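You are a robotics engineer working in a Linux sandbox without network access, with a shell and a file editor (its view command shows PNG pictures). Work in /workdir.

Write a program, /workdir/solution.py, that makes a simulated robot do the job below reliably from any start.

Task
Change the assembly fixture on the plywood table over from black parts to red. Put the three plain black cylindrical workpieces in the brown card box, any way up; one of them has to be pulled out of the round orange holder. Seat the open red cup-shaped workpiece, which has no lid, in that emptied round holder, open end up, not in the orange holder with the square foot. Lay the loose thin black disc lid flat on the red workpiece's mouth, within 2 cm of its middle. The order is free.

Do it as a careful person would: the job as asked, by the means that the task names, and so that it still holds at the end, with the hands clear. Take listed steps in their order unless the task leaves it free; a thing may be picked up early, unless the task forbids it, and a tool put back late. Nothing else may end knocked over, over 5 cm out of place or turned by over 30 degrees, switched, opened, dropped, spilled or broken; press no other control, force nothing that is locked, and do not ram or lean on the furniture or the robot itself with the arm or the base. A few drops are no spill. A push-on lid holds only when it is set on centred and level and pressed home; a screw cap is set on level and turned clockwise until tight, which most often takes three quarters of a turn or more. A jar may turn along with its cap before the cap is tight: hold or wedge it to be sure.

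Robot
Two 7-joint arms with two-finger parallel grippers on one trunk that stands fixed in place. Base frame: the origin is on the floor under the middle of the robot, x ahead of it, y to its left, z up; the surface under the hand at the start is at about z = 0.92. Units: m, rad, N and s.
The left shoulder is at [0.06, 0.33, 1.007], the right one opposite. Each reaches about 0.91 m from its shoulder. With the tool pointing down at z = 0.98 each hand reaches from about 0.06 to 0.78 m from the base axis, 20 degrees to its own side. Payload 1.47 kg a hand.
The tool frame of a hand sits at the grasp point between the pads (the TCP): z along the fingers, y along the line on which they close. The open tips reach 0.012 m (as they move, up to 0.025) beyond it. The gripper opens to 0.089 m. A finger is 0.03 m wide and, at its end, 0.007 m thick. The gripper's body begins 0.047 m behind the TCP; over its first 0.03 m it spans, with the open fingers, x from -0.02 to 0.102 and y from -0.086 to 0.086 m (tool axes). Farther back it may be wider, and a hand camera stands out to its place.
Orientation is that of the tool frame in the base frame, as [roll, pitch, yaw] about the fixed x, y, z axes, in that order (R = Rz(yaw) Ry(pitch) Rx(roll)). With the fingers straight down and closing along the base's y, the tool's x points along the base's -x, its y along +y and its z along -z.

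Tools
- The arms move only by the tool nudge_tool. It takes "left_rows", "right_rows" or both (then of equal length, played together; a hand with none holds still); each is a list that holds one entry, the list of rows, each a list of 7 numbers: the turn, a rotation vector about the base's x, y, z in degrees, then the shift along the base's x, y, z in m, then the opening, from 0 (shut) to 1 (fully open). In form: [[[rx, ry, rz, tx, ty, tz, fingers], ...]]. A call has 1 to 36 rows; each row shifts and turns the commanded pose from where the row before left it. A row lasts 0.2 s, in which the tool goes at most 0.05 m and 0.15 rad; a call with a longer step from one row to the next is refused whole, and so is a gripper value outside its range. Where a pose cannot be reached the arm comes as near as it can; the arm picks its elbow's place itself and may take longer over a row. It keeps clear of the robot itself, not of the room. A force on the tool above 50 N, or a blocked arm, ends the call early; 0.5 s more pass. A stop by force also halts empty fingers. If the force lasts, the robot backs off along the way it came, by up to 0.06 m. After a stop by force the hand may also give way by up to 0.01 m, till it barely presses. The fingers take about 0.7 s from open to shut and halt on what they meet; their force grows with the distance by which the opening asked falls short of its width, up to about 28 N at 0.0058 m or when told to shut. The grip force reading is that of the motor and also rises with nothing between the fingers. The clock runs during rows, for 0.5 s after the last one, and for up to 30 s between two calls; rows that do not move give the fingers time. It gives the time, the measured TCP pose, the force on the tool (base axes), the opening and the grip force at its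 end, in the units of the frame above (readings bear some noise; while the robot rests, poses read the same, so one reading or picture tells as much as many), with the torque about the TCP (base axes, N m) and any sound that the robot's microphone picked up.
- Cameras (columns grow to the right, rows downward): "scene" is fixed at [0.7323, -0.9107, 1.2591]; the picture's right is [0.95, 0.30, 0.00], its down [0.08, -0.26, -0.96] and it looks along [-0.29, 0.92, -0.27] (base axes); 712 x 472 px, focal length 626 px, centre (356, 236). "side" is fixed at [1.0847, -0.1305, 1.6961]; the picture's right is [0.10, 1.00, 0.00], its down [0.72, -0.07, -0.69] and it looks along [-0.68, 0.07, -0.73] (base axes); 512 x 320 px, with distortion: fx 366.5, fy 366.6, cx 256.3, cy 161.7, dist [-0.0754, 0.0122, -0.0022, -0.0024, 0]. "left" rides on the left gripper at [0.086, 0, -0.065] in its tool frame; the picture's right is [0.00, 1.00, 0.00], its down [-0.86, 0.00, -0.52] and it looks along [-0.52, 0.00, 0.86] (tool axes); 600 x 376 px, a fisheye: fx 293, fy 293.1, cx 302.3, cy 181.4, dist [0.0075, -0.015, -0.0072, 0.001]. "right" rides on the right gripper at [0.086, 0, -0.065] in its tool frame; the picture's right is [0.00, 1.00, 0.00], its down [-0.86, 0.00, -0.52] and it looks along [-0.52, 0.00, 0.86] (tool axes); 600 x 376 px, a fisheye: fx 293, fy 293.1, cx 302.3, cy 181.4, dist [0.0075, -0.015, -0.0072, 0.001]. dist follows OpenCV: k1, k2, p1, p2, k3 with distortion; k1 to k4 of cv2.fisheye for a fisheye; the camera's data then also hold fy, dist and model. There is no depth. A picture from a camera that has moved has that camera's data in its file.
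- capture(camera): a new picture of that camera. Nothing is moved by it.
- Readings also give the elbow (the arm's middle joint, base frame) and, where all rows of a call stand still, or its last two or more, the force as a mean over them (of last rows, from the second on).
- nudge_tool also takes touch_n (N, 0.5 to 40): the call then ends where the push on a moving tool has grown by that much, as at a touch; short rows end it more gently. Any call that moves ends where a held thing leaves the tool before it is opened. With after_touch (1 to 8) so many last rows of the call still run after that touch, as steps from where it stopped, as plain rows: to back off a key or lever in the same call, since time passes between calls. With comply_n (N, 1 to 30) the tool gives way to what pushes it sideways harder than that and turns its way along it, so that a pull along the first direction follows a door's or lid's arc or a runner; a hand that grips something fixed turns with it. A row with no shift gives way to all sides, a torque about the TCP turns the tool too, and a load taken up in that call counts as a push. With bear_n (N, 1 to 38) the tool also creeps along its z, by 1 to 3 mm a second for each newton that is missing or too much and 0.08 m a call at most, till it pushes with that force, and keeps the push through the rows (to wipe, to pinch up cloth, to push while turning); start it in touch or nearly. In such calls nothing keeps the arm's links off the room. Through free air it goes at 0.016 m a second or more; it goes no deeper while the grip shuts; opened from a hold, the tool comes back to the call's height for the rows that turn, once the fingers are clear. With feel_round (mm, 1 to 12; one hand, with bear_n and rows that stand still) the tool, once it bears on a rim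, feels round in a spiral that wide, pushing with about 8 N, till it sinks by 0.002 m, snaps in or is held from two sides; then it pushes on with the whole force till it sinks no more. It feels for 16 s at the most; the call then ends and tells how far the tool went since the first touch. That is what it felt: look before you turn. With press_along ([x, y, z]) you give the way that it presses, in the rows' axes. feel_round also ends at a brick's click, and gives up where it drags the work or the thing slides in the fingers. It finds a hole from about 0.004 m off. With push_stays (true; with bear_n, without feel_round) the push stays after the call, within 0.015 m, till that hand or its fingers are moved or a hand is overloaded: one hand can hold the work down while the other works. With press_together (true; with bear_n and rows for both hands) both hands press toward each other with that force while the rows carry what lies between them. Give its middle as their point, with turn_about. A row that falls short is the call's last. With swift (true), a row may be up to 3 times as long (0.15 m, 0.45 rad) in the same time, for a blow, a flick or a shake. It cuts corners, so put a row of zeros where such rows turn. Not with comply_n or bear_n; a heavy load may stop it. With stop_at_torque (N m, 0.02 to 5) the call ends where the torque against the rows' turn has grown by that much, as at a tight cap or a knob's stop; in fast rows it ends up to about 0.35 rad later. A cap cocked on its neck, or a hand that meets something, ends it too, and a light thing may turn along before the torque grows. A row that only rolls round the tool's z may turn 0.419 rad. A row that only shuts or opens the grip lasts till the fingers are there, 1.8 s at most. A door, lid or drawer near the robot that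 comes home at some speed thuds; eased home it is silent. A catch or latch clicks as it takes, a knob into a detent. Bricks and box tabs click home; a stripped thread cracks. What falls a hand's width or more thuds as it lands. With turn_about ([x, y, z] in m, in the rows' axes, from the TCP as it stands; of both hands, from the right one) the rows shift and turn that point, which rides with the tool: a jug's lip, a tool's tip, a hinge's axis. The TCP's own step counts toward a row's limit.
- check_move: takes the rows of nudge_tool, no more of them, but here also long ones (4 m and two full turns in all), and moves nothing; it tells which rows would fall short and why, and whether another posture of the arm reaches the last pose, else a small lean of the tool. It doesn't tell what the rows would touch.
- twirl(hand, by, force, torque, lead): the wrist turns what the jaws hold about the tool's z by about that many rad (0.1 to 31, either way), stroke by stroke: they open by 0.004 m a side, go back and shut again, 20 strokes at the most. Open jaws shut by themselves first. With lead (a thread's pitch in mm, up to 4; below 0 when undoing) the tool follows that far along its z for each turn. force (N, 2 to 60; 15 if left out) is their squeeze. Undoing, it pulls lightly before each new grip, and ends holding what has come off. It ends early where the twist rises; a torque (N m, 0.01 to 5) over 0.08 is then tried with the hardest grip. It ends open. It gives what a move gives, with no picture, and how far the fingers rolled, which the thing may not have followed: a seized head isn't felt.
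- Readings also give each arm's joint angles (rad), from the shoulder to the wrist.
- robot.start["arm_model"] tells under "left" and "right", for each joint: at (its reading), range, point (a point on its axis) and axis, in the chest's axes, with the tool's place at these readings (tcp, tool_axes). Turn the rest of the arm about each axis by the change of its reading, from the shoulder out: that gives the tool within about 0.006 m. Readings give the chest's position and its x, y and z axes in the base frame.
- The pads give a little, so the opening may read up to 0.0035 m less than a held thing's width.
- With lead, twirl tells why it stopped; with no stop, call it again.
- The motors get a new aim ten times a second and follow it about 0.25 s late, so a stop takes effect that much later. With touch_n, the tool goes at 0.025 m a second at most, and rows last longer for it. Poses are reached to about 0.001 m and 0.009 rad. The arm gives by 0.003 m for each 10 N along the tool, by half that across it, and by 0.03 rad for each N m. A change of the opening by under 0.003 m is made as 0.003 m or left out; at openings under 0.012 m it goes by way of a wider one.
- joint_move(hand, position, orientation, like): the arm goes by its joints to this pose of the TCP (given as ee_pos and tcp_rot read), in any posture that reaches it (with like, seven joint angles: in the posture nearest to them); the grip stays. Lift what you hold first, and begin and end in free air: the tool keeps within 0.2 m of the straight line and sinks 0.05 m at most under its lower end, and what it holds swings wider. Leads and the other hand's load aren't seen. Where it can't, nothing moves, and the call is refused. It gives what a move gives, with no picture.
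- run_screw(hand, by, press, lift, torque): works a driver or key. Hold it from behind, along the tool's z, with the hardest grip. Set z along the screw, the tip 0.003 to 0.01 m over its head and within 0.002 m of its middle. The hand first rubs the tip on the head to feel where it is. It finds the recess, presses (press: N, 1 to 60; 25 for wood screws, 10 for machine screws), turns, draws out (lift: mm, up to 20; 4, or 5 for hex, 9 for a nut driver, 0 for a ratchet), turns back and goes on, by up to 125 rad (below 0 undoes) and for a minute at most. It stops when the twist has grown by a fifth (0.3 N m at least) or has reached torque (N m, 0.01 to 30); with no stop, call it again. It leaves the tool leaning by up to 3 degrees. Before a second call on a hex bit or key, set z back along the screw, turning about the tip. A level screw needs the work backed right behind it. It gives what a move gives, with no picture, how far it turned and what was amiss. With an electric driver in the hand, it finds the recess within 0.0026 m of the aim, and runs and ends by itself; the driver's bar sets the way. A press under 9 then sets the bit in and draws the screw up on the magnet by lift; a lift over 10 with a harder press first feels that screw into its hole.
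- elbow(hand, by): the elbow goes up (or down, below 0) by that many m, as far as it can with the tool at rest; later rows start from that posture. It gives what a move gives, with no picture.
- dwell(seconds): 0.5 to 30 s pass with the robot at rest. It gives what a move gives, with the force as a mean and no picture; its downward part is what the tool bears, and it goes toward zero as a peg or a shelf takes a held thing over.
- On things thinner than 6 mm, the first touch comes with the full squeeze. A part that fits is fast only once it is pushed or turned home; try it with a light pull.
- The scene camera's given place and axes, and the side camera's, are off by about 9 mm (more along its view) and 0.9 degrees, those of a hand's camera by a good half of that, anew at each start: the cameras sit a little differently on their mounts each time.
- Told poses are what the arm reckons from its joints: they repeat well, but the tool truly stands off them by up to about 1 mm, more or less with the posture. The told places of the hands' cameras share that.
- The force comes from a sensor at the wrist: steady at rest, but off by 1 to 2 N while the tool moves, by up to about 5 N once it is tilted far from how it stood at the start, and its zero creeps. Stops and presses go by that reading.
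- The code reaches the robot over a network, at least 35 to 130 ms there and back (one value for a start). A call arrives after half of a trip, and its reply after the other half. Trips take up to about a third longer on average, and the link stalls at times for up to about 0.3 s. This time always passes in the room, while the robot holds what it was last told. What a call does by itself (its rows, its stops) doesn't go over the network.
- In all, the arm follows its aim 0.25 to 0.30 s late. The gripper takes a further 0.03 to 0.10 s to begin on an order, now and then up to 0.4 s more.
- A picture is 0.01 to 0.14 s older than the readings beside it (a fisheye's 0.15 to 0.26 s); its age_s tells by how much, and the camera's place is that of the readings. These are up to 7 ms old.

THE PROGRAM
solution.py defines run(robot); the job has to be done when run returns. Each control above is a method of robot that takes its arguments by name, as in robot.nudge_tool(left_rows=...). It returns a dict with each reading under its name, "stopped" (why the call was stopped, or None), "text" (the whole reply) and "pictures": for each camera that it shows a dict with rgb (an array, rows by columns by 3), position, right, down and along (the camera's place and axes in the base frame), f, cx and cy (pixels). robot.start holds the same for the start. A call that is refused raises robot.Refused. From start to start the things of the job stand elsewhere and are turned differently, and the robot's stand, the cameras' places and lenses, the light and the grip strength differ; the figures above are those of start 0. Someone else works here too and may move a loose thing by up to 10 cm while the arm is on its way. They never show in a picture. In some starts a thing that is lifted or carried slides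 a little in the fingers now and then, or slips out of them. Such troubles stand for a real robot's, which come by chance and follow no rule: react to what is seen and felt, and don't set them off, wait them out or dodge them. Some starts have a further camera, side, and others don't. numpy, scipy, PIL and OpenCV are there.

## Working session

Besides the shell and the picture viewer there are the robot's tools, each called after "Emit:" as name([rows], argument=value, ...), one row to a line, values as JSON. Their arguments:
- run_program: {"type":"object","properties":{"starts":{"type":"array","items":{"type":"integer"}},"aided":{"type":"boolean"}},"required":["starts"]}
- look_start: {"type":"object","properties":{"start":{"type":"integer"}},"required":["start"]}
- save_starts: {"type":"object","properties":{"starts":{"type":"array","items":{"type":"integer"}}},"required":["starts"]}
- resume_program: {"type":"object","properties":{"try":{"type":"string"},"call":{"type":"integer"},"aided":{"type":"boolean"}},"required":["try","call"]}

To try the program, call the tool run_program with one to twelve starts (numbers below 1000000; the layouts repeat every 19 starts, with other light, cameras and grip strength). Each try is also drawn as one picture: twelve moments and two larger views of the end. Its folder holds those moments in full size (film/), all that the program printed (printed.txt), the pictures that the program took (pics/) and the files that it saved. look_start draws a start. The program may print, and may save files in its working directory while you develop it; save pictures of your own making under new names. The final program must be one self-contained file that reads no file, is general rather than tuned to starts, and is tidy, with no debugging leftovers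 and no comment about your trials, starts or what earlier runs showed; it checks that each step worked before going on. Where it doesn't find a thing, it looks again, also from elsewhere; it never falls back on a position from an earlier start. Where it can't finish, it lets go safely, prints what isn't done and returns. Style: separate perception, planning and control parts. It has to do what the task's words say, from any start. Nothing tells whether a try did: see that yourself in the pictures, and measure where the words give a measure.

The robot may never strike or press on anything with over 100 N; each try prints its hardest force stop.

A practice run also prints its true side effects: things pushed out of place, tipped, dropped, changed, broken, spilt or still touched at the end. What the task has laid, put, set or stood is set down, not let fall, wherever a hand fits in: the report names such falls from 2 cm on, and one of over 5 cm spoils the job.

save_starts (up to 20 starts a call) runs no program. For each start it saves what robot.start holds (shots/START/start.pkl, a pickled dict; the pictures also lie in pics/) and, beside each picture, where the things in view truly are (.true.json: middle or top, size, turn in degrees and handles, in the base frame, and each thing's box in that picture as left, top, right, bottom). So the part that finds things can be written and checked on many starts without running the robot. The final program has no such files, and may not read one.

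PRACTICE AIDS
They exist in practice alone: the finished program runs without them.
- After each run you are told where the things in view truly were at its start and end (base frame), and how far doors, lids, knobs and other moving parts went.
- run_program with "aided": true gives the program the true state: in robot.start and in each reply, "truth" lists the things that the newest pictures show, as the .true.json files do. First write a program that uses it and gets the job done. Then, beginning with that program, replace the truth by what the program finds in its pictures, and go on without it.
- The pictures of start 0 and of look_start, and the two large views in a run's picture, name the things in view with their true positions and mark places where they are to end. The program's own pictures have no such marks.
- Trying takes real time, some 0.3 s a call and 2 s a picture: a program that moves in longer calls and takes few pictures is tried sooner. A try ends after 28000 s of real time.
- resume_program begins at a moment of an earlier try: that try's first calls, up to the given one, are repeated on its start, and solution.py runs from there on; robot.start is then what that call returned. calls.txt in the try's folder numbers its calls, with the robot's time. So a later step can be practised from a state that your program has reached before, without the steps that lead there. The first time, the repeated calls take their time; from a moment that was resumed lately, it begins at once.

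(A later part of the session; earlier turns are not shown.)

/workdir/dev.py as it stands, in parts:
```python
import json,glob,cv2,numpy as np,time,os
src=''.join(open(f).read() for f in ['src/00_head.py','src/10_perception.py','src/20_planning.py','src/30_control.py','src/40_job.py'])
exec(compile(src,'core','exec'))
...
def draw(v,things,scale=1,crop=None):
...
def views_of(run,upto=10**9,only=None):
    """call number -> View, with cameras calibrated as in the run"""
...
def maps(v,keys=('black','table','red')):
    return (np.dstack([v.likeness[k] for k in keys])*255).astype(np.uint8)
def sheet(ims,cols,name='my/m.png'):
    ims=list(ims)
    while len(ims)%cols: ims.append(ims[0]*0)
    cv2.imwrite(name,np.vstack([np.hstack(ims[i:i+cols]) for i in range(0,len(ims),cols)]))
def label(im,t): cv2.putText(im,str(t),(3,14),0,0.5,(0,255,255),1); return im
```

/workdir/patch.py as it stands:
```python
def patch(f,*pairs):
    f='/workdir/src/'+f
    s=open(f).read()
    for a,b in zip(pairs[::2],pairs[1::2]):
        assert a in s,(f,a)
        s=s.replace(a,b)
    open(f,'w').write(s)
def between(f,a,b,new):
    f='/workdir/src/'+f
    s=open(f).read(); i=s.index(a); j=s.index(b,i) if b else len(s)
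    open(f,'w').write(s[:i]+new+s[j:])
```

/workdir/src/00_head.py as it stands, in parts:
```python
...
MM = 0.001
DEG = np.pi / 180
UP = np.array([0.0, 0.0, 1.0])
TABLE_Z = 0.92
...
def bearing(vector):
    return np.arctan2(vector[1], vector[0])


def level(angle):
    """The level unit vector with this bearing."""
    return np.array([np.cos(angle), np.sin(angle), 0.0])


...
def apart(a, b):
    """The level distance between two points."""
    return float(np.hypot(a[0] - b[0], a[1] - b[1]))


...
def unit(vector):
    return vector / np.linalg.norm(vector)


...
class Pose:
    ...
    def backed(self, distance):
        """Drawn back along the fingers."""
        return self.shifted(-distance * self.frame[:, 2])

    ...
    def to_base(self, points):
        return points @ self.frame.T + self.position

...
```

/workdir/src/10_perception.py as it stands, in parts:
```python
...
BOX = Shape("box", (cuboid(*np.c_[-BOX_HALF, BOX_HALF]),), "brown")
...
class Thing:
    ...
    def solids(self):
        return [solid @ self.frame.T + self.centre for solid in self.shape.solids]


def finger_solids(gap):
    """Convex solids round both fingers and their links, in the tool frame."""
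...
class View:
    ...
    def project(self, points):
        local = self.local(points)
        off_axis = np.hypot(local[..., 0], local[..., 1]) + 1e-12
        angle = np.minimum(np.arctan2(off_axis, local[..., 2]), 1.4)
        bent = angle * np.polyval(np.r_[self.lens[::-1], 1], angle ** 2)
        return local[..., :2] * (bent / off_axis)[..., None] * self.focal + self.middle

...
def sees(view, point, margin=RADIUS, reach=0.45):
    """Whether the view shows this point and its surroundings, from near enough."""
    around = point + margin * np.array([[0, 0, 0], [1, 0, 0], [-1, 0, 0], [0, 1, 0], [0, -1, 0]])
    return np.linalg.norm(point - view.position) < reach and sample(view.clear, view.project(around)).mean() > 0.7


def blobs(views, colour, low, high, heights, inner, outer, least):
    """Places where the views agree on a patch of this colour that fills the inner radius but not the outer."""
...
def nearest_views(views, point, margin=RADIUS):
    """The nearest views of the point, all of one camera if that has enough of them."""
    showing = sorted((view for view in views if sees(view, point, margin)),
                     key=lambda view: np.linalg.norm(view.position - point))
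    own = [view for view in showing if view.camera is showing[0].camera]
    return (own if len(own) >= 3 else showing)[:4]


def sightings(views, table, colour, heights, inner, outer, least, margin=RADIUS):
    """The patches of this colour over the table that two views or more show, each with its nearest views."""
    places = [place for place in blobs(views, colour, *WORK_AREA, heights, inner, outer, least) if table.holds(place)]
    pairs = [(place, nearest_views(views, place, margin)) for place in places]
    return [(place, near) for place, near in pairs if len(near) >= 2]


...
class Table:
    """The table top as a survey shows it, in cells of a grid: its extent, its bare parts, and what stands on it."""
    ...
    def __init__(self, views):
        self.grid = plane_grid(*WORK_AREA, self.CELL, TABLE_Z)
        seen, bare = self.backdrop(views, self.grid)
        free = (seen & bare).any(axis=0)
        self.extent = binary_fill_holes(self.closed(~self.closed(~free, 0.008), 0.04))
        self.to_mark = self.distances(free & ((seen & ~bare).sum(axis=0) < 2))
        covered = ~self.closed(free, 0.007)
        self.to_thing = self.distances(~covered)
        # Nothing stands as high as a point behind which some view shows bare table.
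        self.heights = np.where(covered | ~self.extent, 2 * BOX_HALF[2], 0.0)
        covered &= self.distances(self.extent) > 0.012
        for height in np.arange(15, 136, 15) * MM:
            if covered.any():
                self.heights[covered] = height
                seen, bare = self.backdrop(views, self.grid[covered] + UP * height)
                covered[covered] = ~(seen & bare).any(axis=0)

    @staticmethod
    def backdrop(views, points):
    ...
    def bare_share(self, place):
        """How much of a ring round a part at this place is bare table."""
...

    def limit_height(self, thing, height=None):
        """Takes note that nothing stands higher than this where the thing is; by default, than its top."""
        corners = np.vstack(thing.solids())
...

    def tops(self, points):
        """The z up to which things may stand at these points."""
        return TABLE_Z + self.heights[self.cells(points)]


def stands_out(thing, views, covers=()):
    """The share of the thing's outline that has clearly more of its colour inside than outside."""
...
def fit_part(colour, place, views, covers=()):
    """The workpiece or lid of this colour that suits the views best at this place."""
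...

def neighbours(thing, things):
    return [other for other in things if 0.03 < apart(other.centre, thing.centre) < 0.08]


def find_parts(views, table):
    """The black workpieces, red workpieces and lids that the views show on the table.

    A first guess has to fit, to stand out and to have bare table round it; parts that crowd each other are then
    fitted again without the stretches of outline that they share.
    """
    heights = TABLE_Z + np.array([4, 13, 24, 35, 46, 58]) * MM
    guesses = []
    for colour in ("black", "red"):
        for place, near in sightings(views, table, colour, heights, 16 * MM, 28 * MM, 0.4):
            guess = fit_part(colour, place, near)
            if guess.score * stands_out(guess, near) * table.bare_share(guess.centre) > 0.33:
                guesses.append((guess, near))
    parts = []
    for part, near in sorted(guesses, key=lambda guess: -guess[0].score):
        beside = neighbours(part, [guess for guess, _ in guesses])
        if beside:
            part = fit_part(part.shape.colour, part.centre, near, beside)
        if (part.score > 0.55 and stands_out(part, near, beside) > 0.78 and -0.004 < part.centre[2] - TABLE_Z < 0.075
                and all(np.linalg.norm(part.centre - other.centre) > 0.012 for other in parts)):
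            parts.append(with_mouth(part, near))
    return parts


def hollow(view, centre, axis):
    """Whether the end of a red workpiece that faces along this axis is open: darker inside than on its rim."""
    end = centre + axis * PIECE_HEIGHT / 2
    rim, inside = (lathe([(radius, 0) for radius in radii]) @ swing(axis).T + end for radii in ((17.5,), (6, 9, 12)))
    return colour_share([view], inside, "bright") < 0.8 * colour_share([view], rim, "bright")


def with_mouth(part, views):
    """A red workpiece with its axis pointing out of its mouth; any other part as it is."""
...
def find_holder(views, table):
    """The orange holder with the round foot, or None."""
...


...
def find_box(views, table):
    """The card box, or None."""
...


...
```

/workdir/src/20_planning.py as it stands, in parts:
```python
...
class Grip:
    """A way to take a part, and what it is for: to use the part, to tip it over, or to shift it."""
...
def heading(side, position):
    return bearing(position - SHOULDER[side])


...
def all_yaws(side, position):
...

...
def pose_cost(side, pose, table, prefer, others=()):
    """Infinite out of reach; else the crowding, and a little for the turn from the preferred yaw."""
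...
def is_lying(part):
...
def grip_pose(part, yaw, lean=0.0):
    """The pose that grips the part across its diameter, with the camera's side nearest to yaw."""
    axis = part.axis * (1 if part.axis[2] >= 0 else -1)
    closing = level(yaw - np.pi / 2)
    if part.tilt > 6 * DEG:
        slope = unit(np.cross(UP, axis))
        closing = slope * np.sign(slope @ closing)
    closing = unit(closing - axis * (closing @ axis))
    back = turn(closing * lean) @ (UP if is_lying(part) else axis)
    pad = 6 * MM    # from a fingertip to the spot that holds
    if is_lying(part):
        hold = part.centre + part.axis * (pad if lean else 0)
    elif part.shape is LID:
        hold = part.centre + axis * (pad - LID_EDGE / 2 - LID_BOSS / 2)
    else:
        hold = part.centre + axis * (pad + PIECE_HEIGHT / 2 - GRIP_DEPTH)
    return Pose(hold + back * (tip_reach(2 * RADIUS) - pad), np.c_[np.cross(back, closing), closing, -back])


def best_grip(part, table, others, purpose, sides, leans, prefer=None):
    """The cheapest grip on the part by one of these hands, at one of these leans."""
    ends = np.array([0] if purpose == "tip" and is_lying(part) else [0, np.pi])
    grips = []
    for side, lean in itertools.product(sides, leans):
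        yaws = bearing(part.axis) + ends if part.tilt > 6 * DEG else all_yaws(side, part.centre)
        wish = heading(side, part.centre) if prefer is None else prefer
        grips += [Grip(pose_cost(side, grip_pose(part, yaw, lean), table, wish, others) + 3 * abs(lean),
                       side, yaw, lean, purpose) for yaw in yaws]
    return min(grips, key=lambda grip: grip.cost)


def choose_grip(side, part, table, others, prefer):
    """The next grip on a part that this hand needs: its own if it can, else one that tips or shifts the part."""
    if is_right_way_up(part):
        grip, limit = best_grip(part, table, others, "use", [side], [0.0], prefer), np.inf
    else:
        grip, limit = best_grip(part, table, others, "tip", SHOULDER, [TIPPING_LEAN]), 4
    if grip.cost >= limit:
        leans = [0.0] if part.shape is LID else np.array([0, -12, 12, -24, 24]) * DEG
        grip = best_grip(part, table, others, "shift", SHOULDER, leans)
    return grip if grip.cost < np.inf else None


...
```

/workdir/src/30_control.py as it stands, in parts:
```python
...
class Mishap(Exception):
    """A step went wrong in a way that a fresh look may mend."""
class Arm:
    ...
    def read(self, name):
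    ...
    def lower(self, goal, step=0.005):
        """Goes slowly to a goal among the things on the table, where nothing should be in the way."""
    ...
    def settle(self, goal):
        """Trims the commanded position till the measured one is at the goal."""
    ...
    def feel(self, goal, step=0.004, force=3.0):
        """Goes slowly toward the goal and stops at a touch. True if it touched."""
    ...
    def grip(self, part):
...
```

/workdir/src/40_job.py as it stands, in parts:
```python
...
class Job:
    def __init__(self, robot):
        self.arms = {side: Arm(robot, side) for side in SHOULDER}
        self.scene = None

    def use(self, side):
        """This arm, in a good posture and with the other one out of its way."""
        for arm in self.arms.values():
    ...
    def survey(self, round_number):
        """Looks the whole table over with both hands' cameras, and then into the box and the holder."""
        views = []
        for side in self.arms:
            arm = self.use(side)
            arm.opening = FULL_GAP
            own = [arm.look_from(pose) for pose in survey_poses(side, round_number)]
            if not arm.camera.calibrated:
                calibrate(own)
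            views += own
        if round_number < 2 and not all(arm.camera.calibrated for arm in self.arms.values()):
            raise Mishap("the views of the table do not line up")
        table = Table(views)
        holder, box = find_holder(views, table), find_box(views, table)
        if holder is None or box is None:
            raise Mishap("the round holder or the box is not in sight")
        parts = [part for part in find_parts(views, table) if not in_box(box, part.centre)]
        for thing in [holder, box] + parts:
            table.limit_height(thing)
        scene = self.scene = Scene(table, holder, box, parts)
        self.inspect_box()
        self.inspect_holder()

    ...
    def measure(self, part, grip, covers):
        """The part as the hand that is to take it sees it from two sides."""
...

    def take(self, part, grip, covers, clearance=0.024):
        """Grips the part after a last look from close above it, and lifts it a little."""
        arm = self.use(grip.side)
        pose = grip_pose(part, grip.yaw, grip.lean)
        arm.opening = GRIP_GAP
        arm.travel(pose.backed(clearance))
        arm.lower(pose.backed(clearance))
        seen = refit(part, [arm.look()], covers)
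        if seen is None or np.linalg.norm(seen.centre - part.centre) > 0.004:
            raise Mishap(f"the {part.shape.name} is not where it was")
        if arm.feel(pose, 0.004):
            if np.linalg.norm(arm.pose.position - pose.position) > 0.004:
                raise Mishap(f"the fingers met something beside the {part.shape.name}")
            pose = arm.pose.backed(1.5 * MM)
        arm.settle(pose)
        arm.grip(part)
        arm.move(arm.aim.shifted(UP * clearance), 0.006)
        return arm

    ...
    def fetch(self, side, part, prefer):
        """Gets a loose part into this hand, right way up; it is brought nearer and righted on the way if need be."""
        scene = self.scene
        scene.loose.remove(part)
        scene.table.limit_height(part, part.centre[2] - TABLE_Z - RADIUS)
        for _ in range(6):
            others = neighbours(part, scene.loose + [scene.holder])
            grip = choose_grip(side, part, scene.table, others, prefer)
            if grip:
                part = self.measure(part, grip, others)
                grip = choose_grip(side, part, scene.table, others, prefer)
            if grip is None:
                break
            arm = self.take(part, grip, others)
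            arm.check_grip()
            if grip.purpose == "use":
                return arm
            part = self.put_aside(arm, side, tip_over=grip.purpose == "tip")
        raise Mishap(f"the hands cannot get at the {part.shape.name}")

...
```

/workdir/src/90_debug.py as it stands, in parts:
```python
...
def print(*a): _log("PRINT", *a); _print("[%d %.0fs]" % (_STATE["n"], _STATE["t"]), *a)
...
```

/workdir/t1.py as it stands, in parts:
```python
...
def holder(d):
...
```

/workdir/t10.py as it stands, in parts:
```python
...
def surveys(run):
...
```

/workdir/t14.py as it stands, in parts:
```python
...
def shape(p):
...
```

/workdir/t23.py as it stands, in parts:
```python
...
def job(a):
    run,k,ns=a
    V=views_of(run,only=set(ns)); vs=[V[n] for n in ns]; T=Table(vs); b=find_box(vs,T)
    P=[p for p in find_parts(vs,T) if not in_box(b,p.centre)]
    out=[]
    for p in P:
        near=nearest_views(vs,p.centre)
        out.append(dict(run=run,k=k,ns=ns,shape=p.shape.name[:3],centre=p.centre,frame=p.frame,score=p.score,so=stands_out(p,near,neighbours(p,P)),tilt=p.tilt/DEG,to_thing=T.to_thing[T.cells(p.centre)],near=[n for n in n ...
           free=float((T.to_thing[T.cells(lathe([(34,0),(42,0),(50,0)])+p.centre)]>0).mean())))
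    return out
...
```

View /workdir/runs/016_start6/film.png

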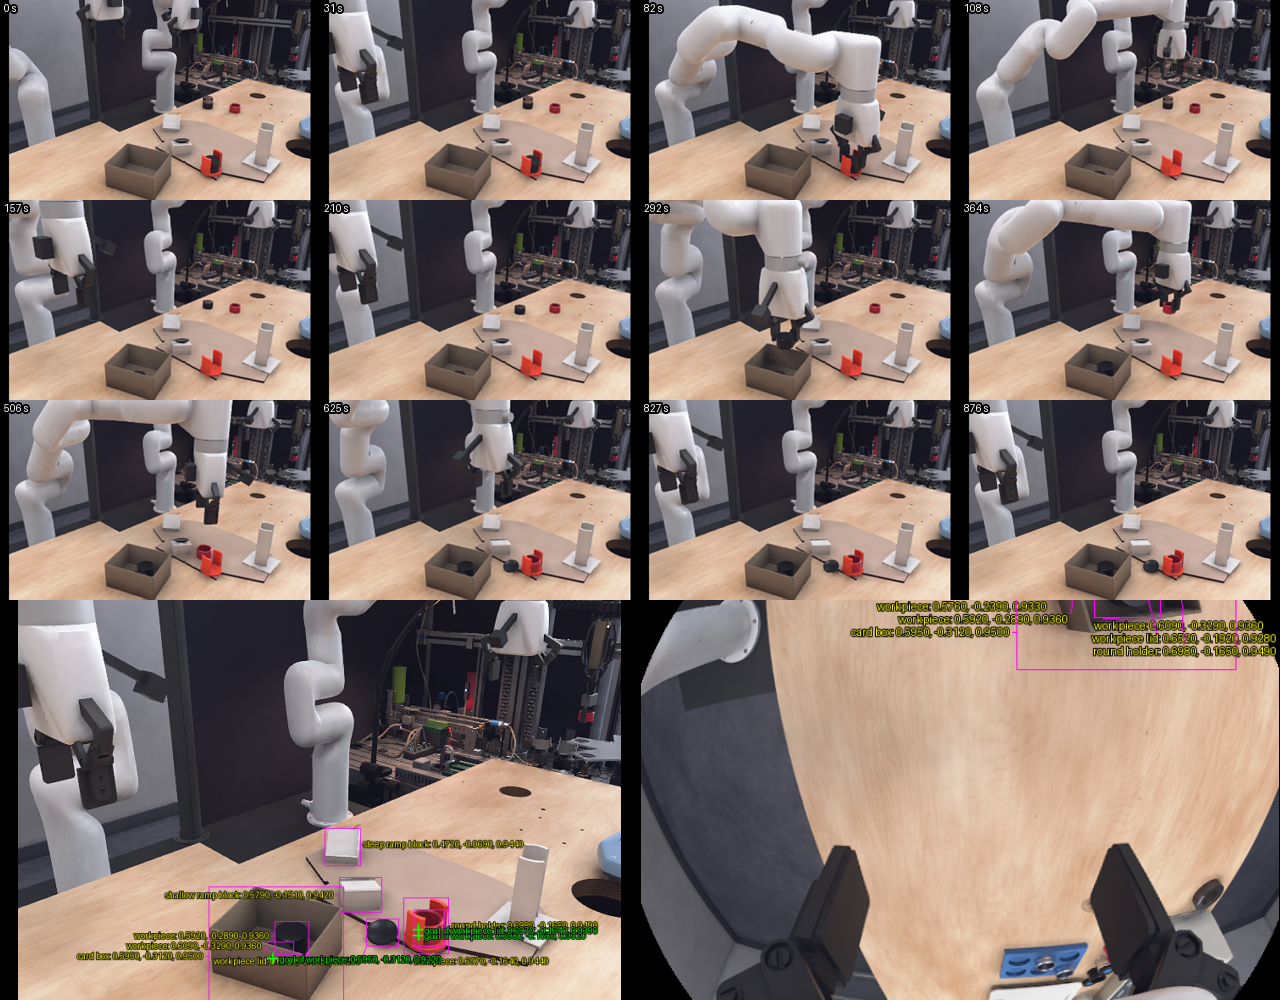

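```bash
cd /workdir && cat > t26.py <<'E'
from t10 import *
run,k=sys.argv[1].split(':'); run='runs/'+run; ns=surveys(run)[int(k)]
c=np.array(list(map(float,sys.argv[2].split(','))))/1000; colour=sys.argv[3] if len(sys.argv)>3 else 'black'
V=views_of(run,only=set(ns)); vs=[V[n] for n in ns]; T=Table(vs); b=find_box(vs,T); h=find_holder(vs,T)
heights = TABLE_Z + np.array([4, 13, 24, 35, 46, 58]) * MM
for least in (0.4,0.3,0.2):
    print(least,[(p*1000).round() for p in blobs(vs,colour,c-0.06,c+0.06,heights,16*MM,28*MM,least)])
near=nearest_views(vs,c)
for cov in ((),[b,h]):
    g=fit_part(colour,c,near,cov); print(g.shape.name,g.centre*1000,g.tilt/DEG,g.score,stands_out(g,near,cov),T.bare_share(g.centre))
ims=[]
for v in vs:
    if sees(v,c):
        x,y=v.project(c).astype(int); pad=lambda im:cv2.copyMakeBorder(im,60,60,60,60,0)[y:y+120,x:x+120]
        ims.append(label(cv2.resize(pad(draw(v,[g])),None,fx=2,fy=2),'%s %s'%(v.side,v in near)))
        ims.append(cv2.resize(pad(maps(v)),None,fx=2,fy=2))
sheet(ims,4)
E
python3 t26.py 016_start6:1 576,-239,933
```

```text
0.4 [array([ 578., -240.,  944.])]
0.3 [array([ 578., -240.,  944.])]
0.2 [array([ 578., -240.,  944.])]
lid [ 576.7  -239.11  943.55] 2.4828750203411363 0.6956521739130435 0.6956521739130435 0.6747967479674797
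black workpiece [ 576.87 -239.24  932.88] 0.0 0.9026548672566371 0.9911504424778761 0.6747967479674797
```

View /workdir/my/m.png

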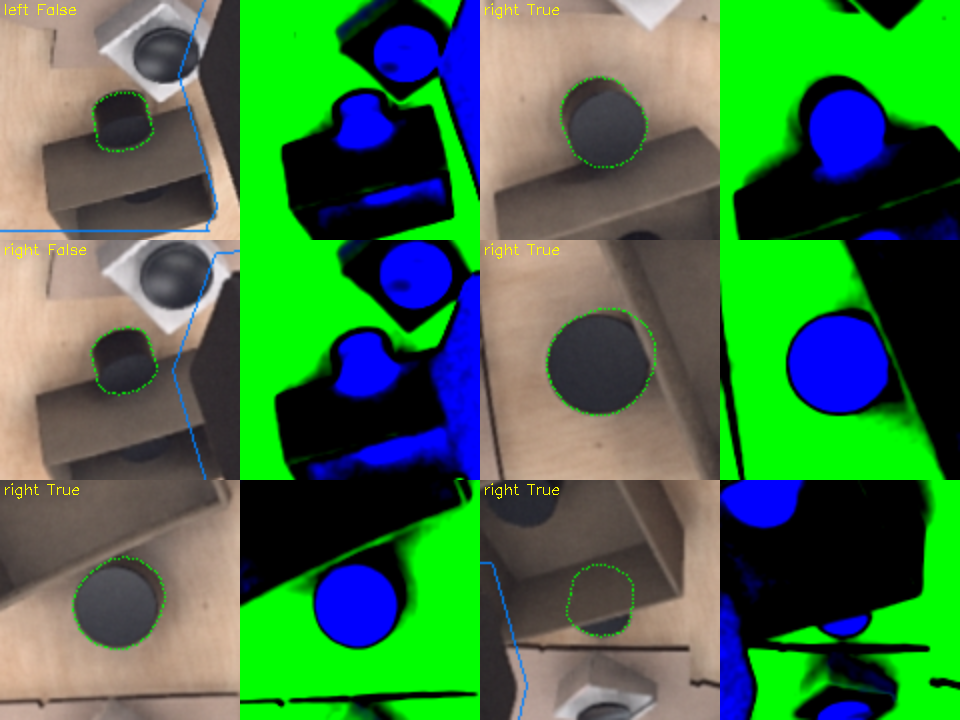

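```bash
cd /workdir && python3 - <<'E'
exec(open('patch.py').read())
patch('10_perception.py',
'''def find_parts(views, table):
    """The black workpieces, red workpieces and lids that the views show on the table.
''','''def find_parts(views, table, covers):
    """The black workpieces, red workpieces and lids that the views show on the table, beside the covering things.
''',
'''            guess = fit_part(colour, place, near)
            if guess.score * stands_out(guess, near) * table.bare_share(guess.centre) > 0.33:''',
'''            guess = fit_part(colour, place, near, covers)
            if guess.score * stands_out(guess, near, covers) * table.bare_share(guess.centre) > 0.33:''',
'''            part = fit_part(part.shape.colour, part.centre, near, beside)
        if (part.score > 0.55 and stands_out(part, near, beside) > 0.78 and -0.004 < part.centre[2] - TABLE_Z < 0.075
''','''            part = fit_part(part.shape.colour, part.centre, near, beside + covers)
        if (part.score > 0.55 and stands_out(part, near, beside + covers) > 0.78
                and -0.004 < part.centre[2] - TABLE_Z < 0.075
''',
'''                covered[covered] = ~(seen & bare).any(axis=0)
''','''                covered[covered] = ~(seen & bare).any(axis=0)
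        self.known_heights = np.zeros_like(self.heights)
''',
'''    def tops(self, points):
        """The z up to which things may stand at these points."""
        return TABLE_Z + self.heights[self.cells(points)]
''','''    def enter(self, solid):
        """Takes note that this convex solid stands on the table."""
        corners = np.column_stack(self.cells(solid)[::-1]).astype(np.int32)
        cv2.fillConvexPoly(self.known_heights, cv2.convexHull(corners), float(solid[:, 2].max() - TABLE_Z))

    def tops(self, points):
        """The z up to which things may stand at these points."""
        cells = self.cells(points)
        return TABLE_Z + np.maximum(self.heights[cells], self.known_heights[cells])
''')
patch('20_planning.py',
'''    closing = level(yaw - np.pi / 2)
    if part.tilt > 6 * DEG:
        slope = unit(np.cross(UP, axis))
        closing = slope * np.sign(slope @ closing)
    closing = unit(closing - axis * (closing @ axis))
''','''    closing = level(yaw - np.pi / 2)
    closing = unit(closing - axis * (closing @ axis))
''')
between('20_planning.py','def best_grip(','def choose_grip(','''def grip_yaws(side, part, purpose):
    """The yaws at which the part can be gripped, each with a cost: a leaning part is best taken where it is level."""
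    if part.tilt < 6 * DEG:
        return [(yaw, 0.0) for yaw in all_yaws(side, part.centre)]
    spacing = 15 if not is_lying(part) else 360 if purpose == "tip" else 180
    return [(bearing(part.axis) + angle, 8 * abs(np.sin(angle))) for angle in np.arange(0, 360, spacing) * DEG]


def best_grip(part, table, others, purpose, sides, leans, prefer=None):
    """The cheapest grip on the part by one of these hands, at one of these leans."""
    grips = []
    for side, lean in itertools.product(sides, leans):
        wish = heading(side, part.centre) if prefer is None else prefer
        grips += [Grip(pose_cost(side, grip_pose(part, yaw, lean), table, wish, others) + 3 * abs(lean) + extra,
                       side, yaw, lean, purpose) for yaw, extra in grip_yaws(side, part, purpose)]
    return min(grips, key=lambda grip: grip.cost)


''')
patch('40_job.py',
'''        self.scene = None

''','''        self.scene = None
        self.obstacles = []     # solids in which the fingers have met something unseen

''',
'''find_parts(views, table) if''','''find_parts(views, table, [holder, box]) if''',
'''            table.limit_height(thing)
        scene = self.scene = Scene''','''            table.limit_height(thing)
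        for solid in self.obstacles + holder.solids() + box.solids():
            table.enter(solid)
        self.scene = Scene''',
'''    def take(self, part, grip, covers, clearance=0.024):''','''    def reach_down(self, arm, pose, step):
        """Lowers the open fingers to the pose, or to just short of a touch near it."""
        if arm.feel(pose, step):
            if np.linalg.norm(arm.pose.position - pose.position) > 0.004:
                self.obstacles += [pose.to_base(solid) for solid in finger_solids(arm.gap)[::2]]
                raise Mishap("the fingers met something on their way down")
            return arm.pose.backed(1.5 * MM)
        return pose

    def take(self, part, grip, covers, clearance=0.024):''',
'''        arm.lower(pose.backed(clearance))
        seen = refit''','''        self.reach_down(arm, pose.backed(clearance), 0.005)
        seen = refit''',
'''        if arm.feel(pose, 0.004):
            if np.linalg.norm(arm.pose.position - pose.position) > 0.004:
                raise Mishap(f"the fingers met something beside the {part.shape.name}")
            pose = arm.pose.backed(1.5 * MM)
        arm.settle(pose)
''','''        arm.settle(self.reach_down(arm, pose, 0.004))
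''',
'''                part = self.measure(part, grip, others)
''','''                part = self.measure(part, grip, others + [scene.box])
''','''            arm = self.take(part, grip, others)
''','''            arm = self.take(part, grip, others + [scene.box])
''')
E
grep -n "\.lower(" src/40_job.py; sed -i 's/find_parts(vs,T) if/find_parts(vs,T,[find_holder(vs,T),b]) if/' t23.py; time python3 t23.py '010*' '011*' '016*'
```

```text
231:        arm.lower(first)
240
010_10:0=bbblr 010_10:1=lr 010_11:0=bbblr 010_12:0=bbllr 010_13:0=bbllr 010_13:1=bbblr 010_14:0=bbblr 010_14:1=bbl 010_14:2=bl 010_14:3=bb 010_14:4=bbl 010_15:0=bbllr 010_15:1=lr 010_16:0=bbllr 010_16:1=bblr 010_17:0=bbblr 010_17:1=bbblr 010_18:0=bbllr 010_18:1=bblr 010_9:0=bbllr 010_9:1=bblr 011_19:0=bbllr 011_20:0=bbllr 011_21:0=bbblr 011_22:0=bbllr 011_32:0=bbllr 011_33:0=bbblr 011_33:1=blr 011_35:0=bbllr 011_35:1=lr 011_36:0=bbblr 011_36:1=bblr 016_0:0=bllr 016_0:1=blr 016_0:2=bl 016_0:3=lr 016_0:4=lr 016_0:5=lr 016_1:0=bbllr 016_1:1=blr 016_1:2=lr 016_1:3=lr 016_1:4=lr 016_2:0=bbblr 016_2:1=blr 016_2:2=lr 016_2:3=lr 016_4:0=bbblr 016_4:1=bblr 016_4:2=bblr 016_4:3=lr 016_4:4=l 016_5:0=bbblr 016_5:1=bbblr 016_5:2=lr 016_5:3=r 016_5:4=r 016_5:5=lr 016_5:6=r 016_5:7=r 016_5:8=l 016_6:0=bbblr 016_6:1=bblr 016_6:2=bblr 016_6:3=lr 016_6:4=blr 016_6:5=blr 016_6:6=lr 016_6:7=blr 016_6:8=llr
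010_start13 1 lid [ 533. -146.  953.] t19 s0.76 so1.00 free0.87
010_start13 1 bla [ 624. -437.  931.] t0 s0.71 so1.00 free1.00
010_start15 0 bla [450. 109. 933.] t0 s0.65 so0.98 free0.83
010_start18 0 red [545. 125. 932.] t0 s0.74 so0.97 free1.00
010_start18 0 bla [448. 109. 933.] t5 s0.67 so0.98 free0.84
010_start18 1 bla [499. -57. 946.] t90 s0.61 so0.99 free0.93
016_start0 1 red [ 566. -303.  939.] t90 s0.74 so1.00 free0.59
016_start0 2 bla [ 548. -269.  933.] t0 s0.79 so0.84 free0.72
016_start0 3 red [ 569. -305.  939.] t90 s0.80 so0.87 free0.55
016_start2 1 bla [ 550. -121.  938.] t0 s0.80 so0.94 free0.77
016_start2 3 red [ 699. -166.  940.] t90 s0.67 so0.40 free0.97
016_start4 0 bla [448. 108. 934.] t0 s0.76 so0.97 free0.81
016_start5 1 bla [ 767. -326.  932.] t0 s0.92 so1.00 free0.87
016_start5 3 red [ 699. -169.  940.] t90 s0.73 so0.36 free0.97
016_start5 4 red [ 690. -167.  951.] t5 s0.80 so0.37 free0.85
016_start5 5 lid [ 656. -286.  941.] t45 s0.73 so0.54 free0.75
016_start5 5 red [ 693. -172.  950.] t90 s0.61 so0.41 free0.95
016_start5 7 red [ 690. -167.  951.] t5 s0.78 so0.36 free0.85
016_start5 8 lid [ 656. -286.  941.] t46 s0.76 so0.55 free0.74
016_start6 6 red [ 691. -165.  938.] t90 s0.70 so0.42 free0.75
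least free of good ones [0.54, 0.65, 0.65, 0.65, 0.66, 0.67, 0.67, 0.74, 0.76, 0.76, 0.78, 0.79, 0.8, 0.8, 0.8, 0.8, 0.8, 0.8, 0.81, 0.81]
real	4m53.201s
user	9m30.713s
sys	0m4.808s
```

```bash
cd /workdir && python3 - <<'E'
exec(open('patch.py').read())
between('10_perception.py','def neighbours(','def hollow(','''def neighbours(place, things):
    """The things near enough to hide or crowd a part at this place, but not those that are at the place itself."""
    return [thing for thing in things if 0.03 < apart(thing.centre, place) < (0.14 if thing.shape is BOX else 0.08)]


def find_parts(views, table, fixtures):
    """The black workpieces, red workpieces and lids that the views show on the table, among these fixtures.

    A first guess has to fit, to stand out and to have bare table round it. Parts that crowd each other are then
    fitted again without the stretches of outline that they share.
    """
    heights = TABLE_Z + np.array([4, 13, 24, 35, 46, 58]) * MM
    guesses = []
    for colour in ("black", "red"):
        for place, near in sightings(views, table, colour, heights, 16 * MM, 28 * MM, 0.4):
            covers = neighbours(place, fixtures)
            guess = fit_part(colour, place, near, covers)
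            if guess.score * stands_out(guess, near, covers) * table.bare_share(guess.centre) > 0.33:
                guesses.append((guess, near, covers))
    parts = []
    for part, near, covers in sorted(guesses, key=lambda guess: -guess[0].score):
        beside = neighbours(part.centre, [guess[0] for guess in guesses])
        if beside:
            part = fit_part(part.shape.colour, part.centre, near, beside + covers)
        if (part.score > 0.55 and stands_out(part, near, beside + covers) > 0.78
                and -0.004 < part.centre[2] - TABLE_Z < 0.075
                and all(np.linalg.norm(part.centre - other.centre) > 0.012 for other in parts)):
            parts.append(with_mouth(part, near))
    return parts


''')
patch('40_job.py','''neighbours(part, scene.loose + [scene.holder])''','''neighbours(part.centre, scene.loose + [scene.holder, scene.box])''',
'''others + [scene.box]''','others')
E
sed -i 's/neighbours(p,P)/neighbours(p.centre,P+[b,find_holder(vs,T)] if p.score<0.8 else P)/' t23.py; time python3 t23.py '011_start3*' '016*'
```

```text
115
011_32:0=bblr 011_33:0=bblr 011_33:1=blr 011_35:0=bblr 011_35:1=lr 011_36:0=bbblr 011_36:1=bblr 016_0:0=blr 016_0:1=blr 016_0:2=bl 016_0:3=lr 016_0:4=lr 016_0:5=l 016_1:0=bblr 016_1:1=blr 016_1:2=lr 016_1:3=lr 016_1:4=l 016_2:0=bbblr 016_2:1=blr 016_2:2=lr 016_2:3=l 016_4:0=bblr 016_4:1=bblr 016_4:2=bblr 016_4:3=lr 016_4:4=l 016_5:0=bblr 016_5:1=bbblr 016_5:2=lr 016_5:5=l 016_5:8=l 016_6:0=bbblr 016_6:1=bblr 016_6:2=bblr 016_6:3=lr 016_6:4=blr 016_6:5=bl 016_6:6=l 016_6:7=bl 016_6:8=ll
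011_start36 0 bla [ 695. -169.  944.] t5 s0.63 so0.78 free0.93
016_start0 1 red [ 566. -303.  939.] t90 s0.74 so1.00 free0.59
016_start0 2 bla [ 548. -269.  933.] t0 s0.79 so0.88 free0.72
016_start0 3 red [ 569. -305.  939.] t90 s0.80 so1.00 free0.55
016_start2 0 bla [ 698. -168.  941.] t0 s0.57 so0.81 free0.97
016_start2 1 bla [ 550. -121.  938.] t0 s0.80 so0.94 free0.77
016_start4 0 bla [448. 108. 934.] t0 s0.76 so0.97 free0.81
016_start5 1 bla [ 767. -326.  932.] t0 s0.92 so1.00 free0.87
016_start5 5 lid [ 656. -286.  941.] t45 s0.73 so0.98 free0.75
016_start5 8 lid [ 656. -286.  941.] t46 s0.76 so0.98 free0.74
016_start6 0 bla [ 699. -167.  942.] t0 s0.64 so0.82 free0.95
least free of good ones [0.54, 0.65, 0.65, 0.65, 0.66, 0.67, 0.67, 0.74, 0.76, 0.76, 0.8, 0.8, 0.8, 0.8, 0.8, 0.81, 0.81, 0.81, 0.81, 0.82]
real	2m47.906s
user	5m14.689s
sys	0m12.871s
```

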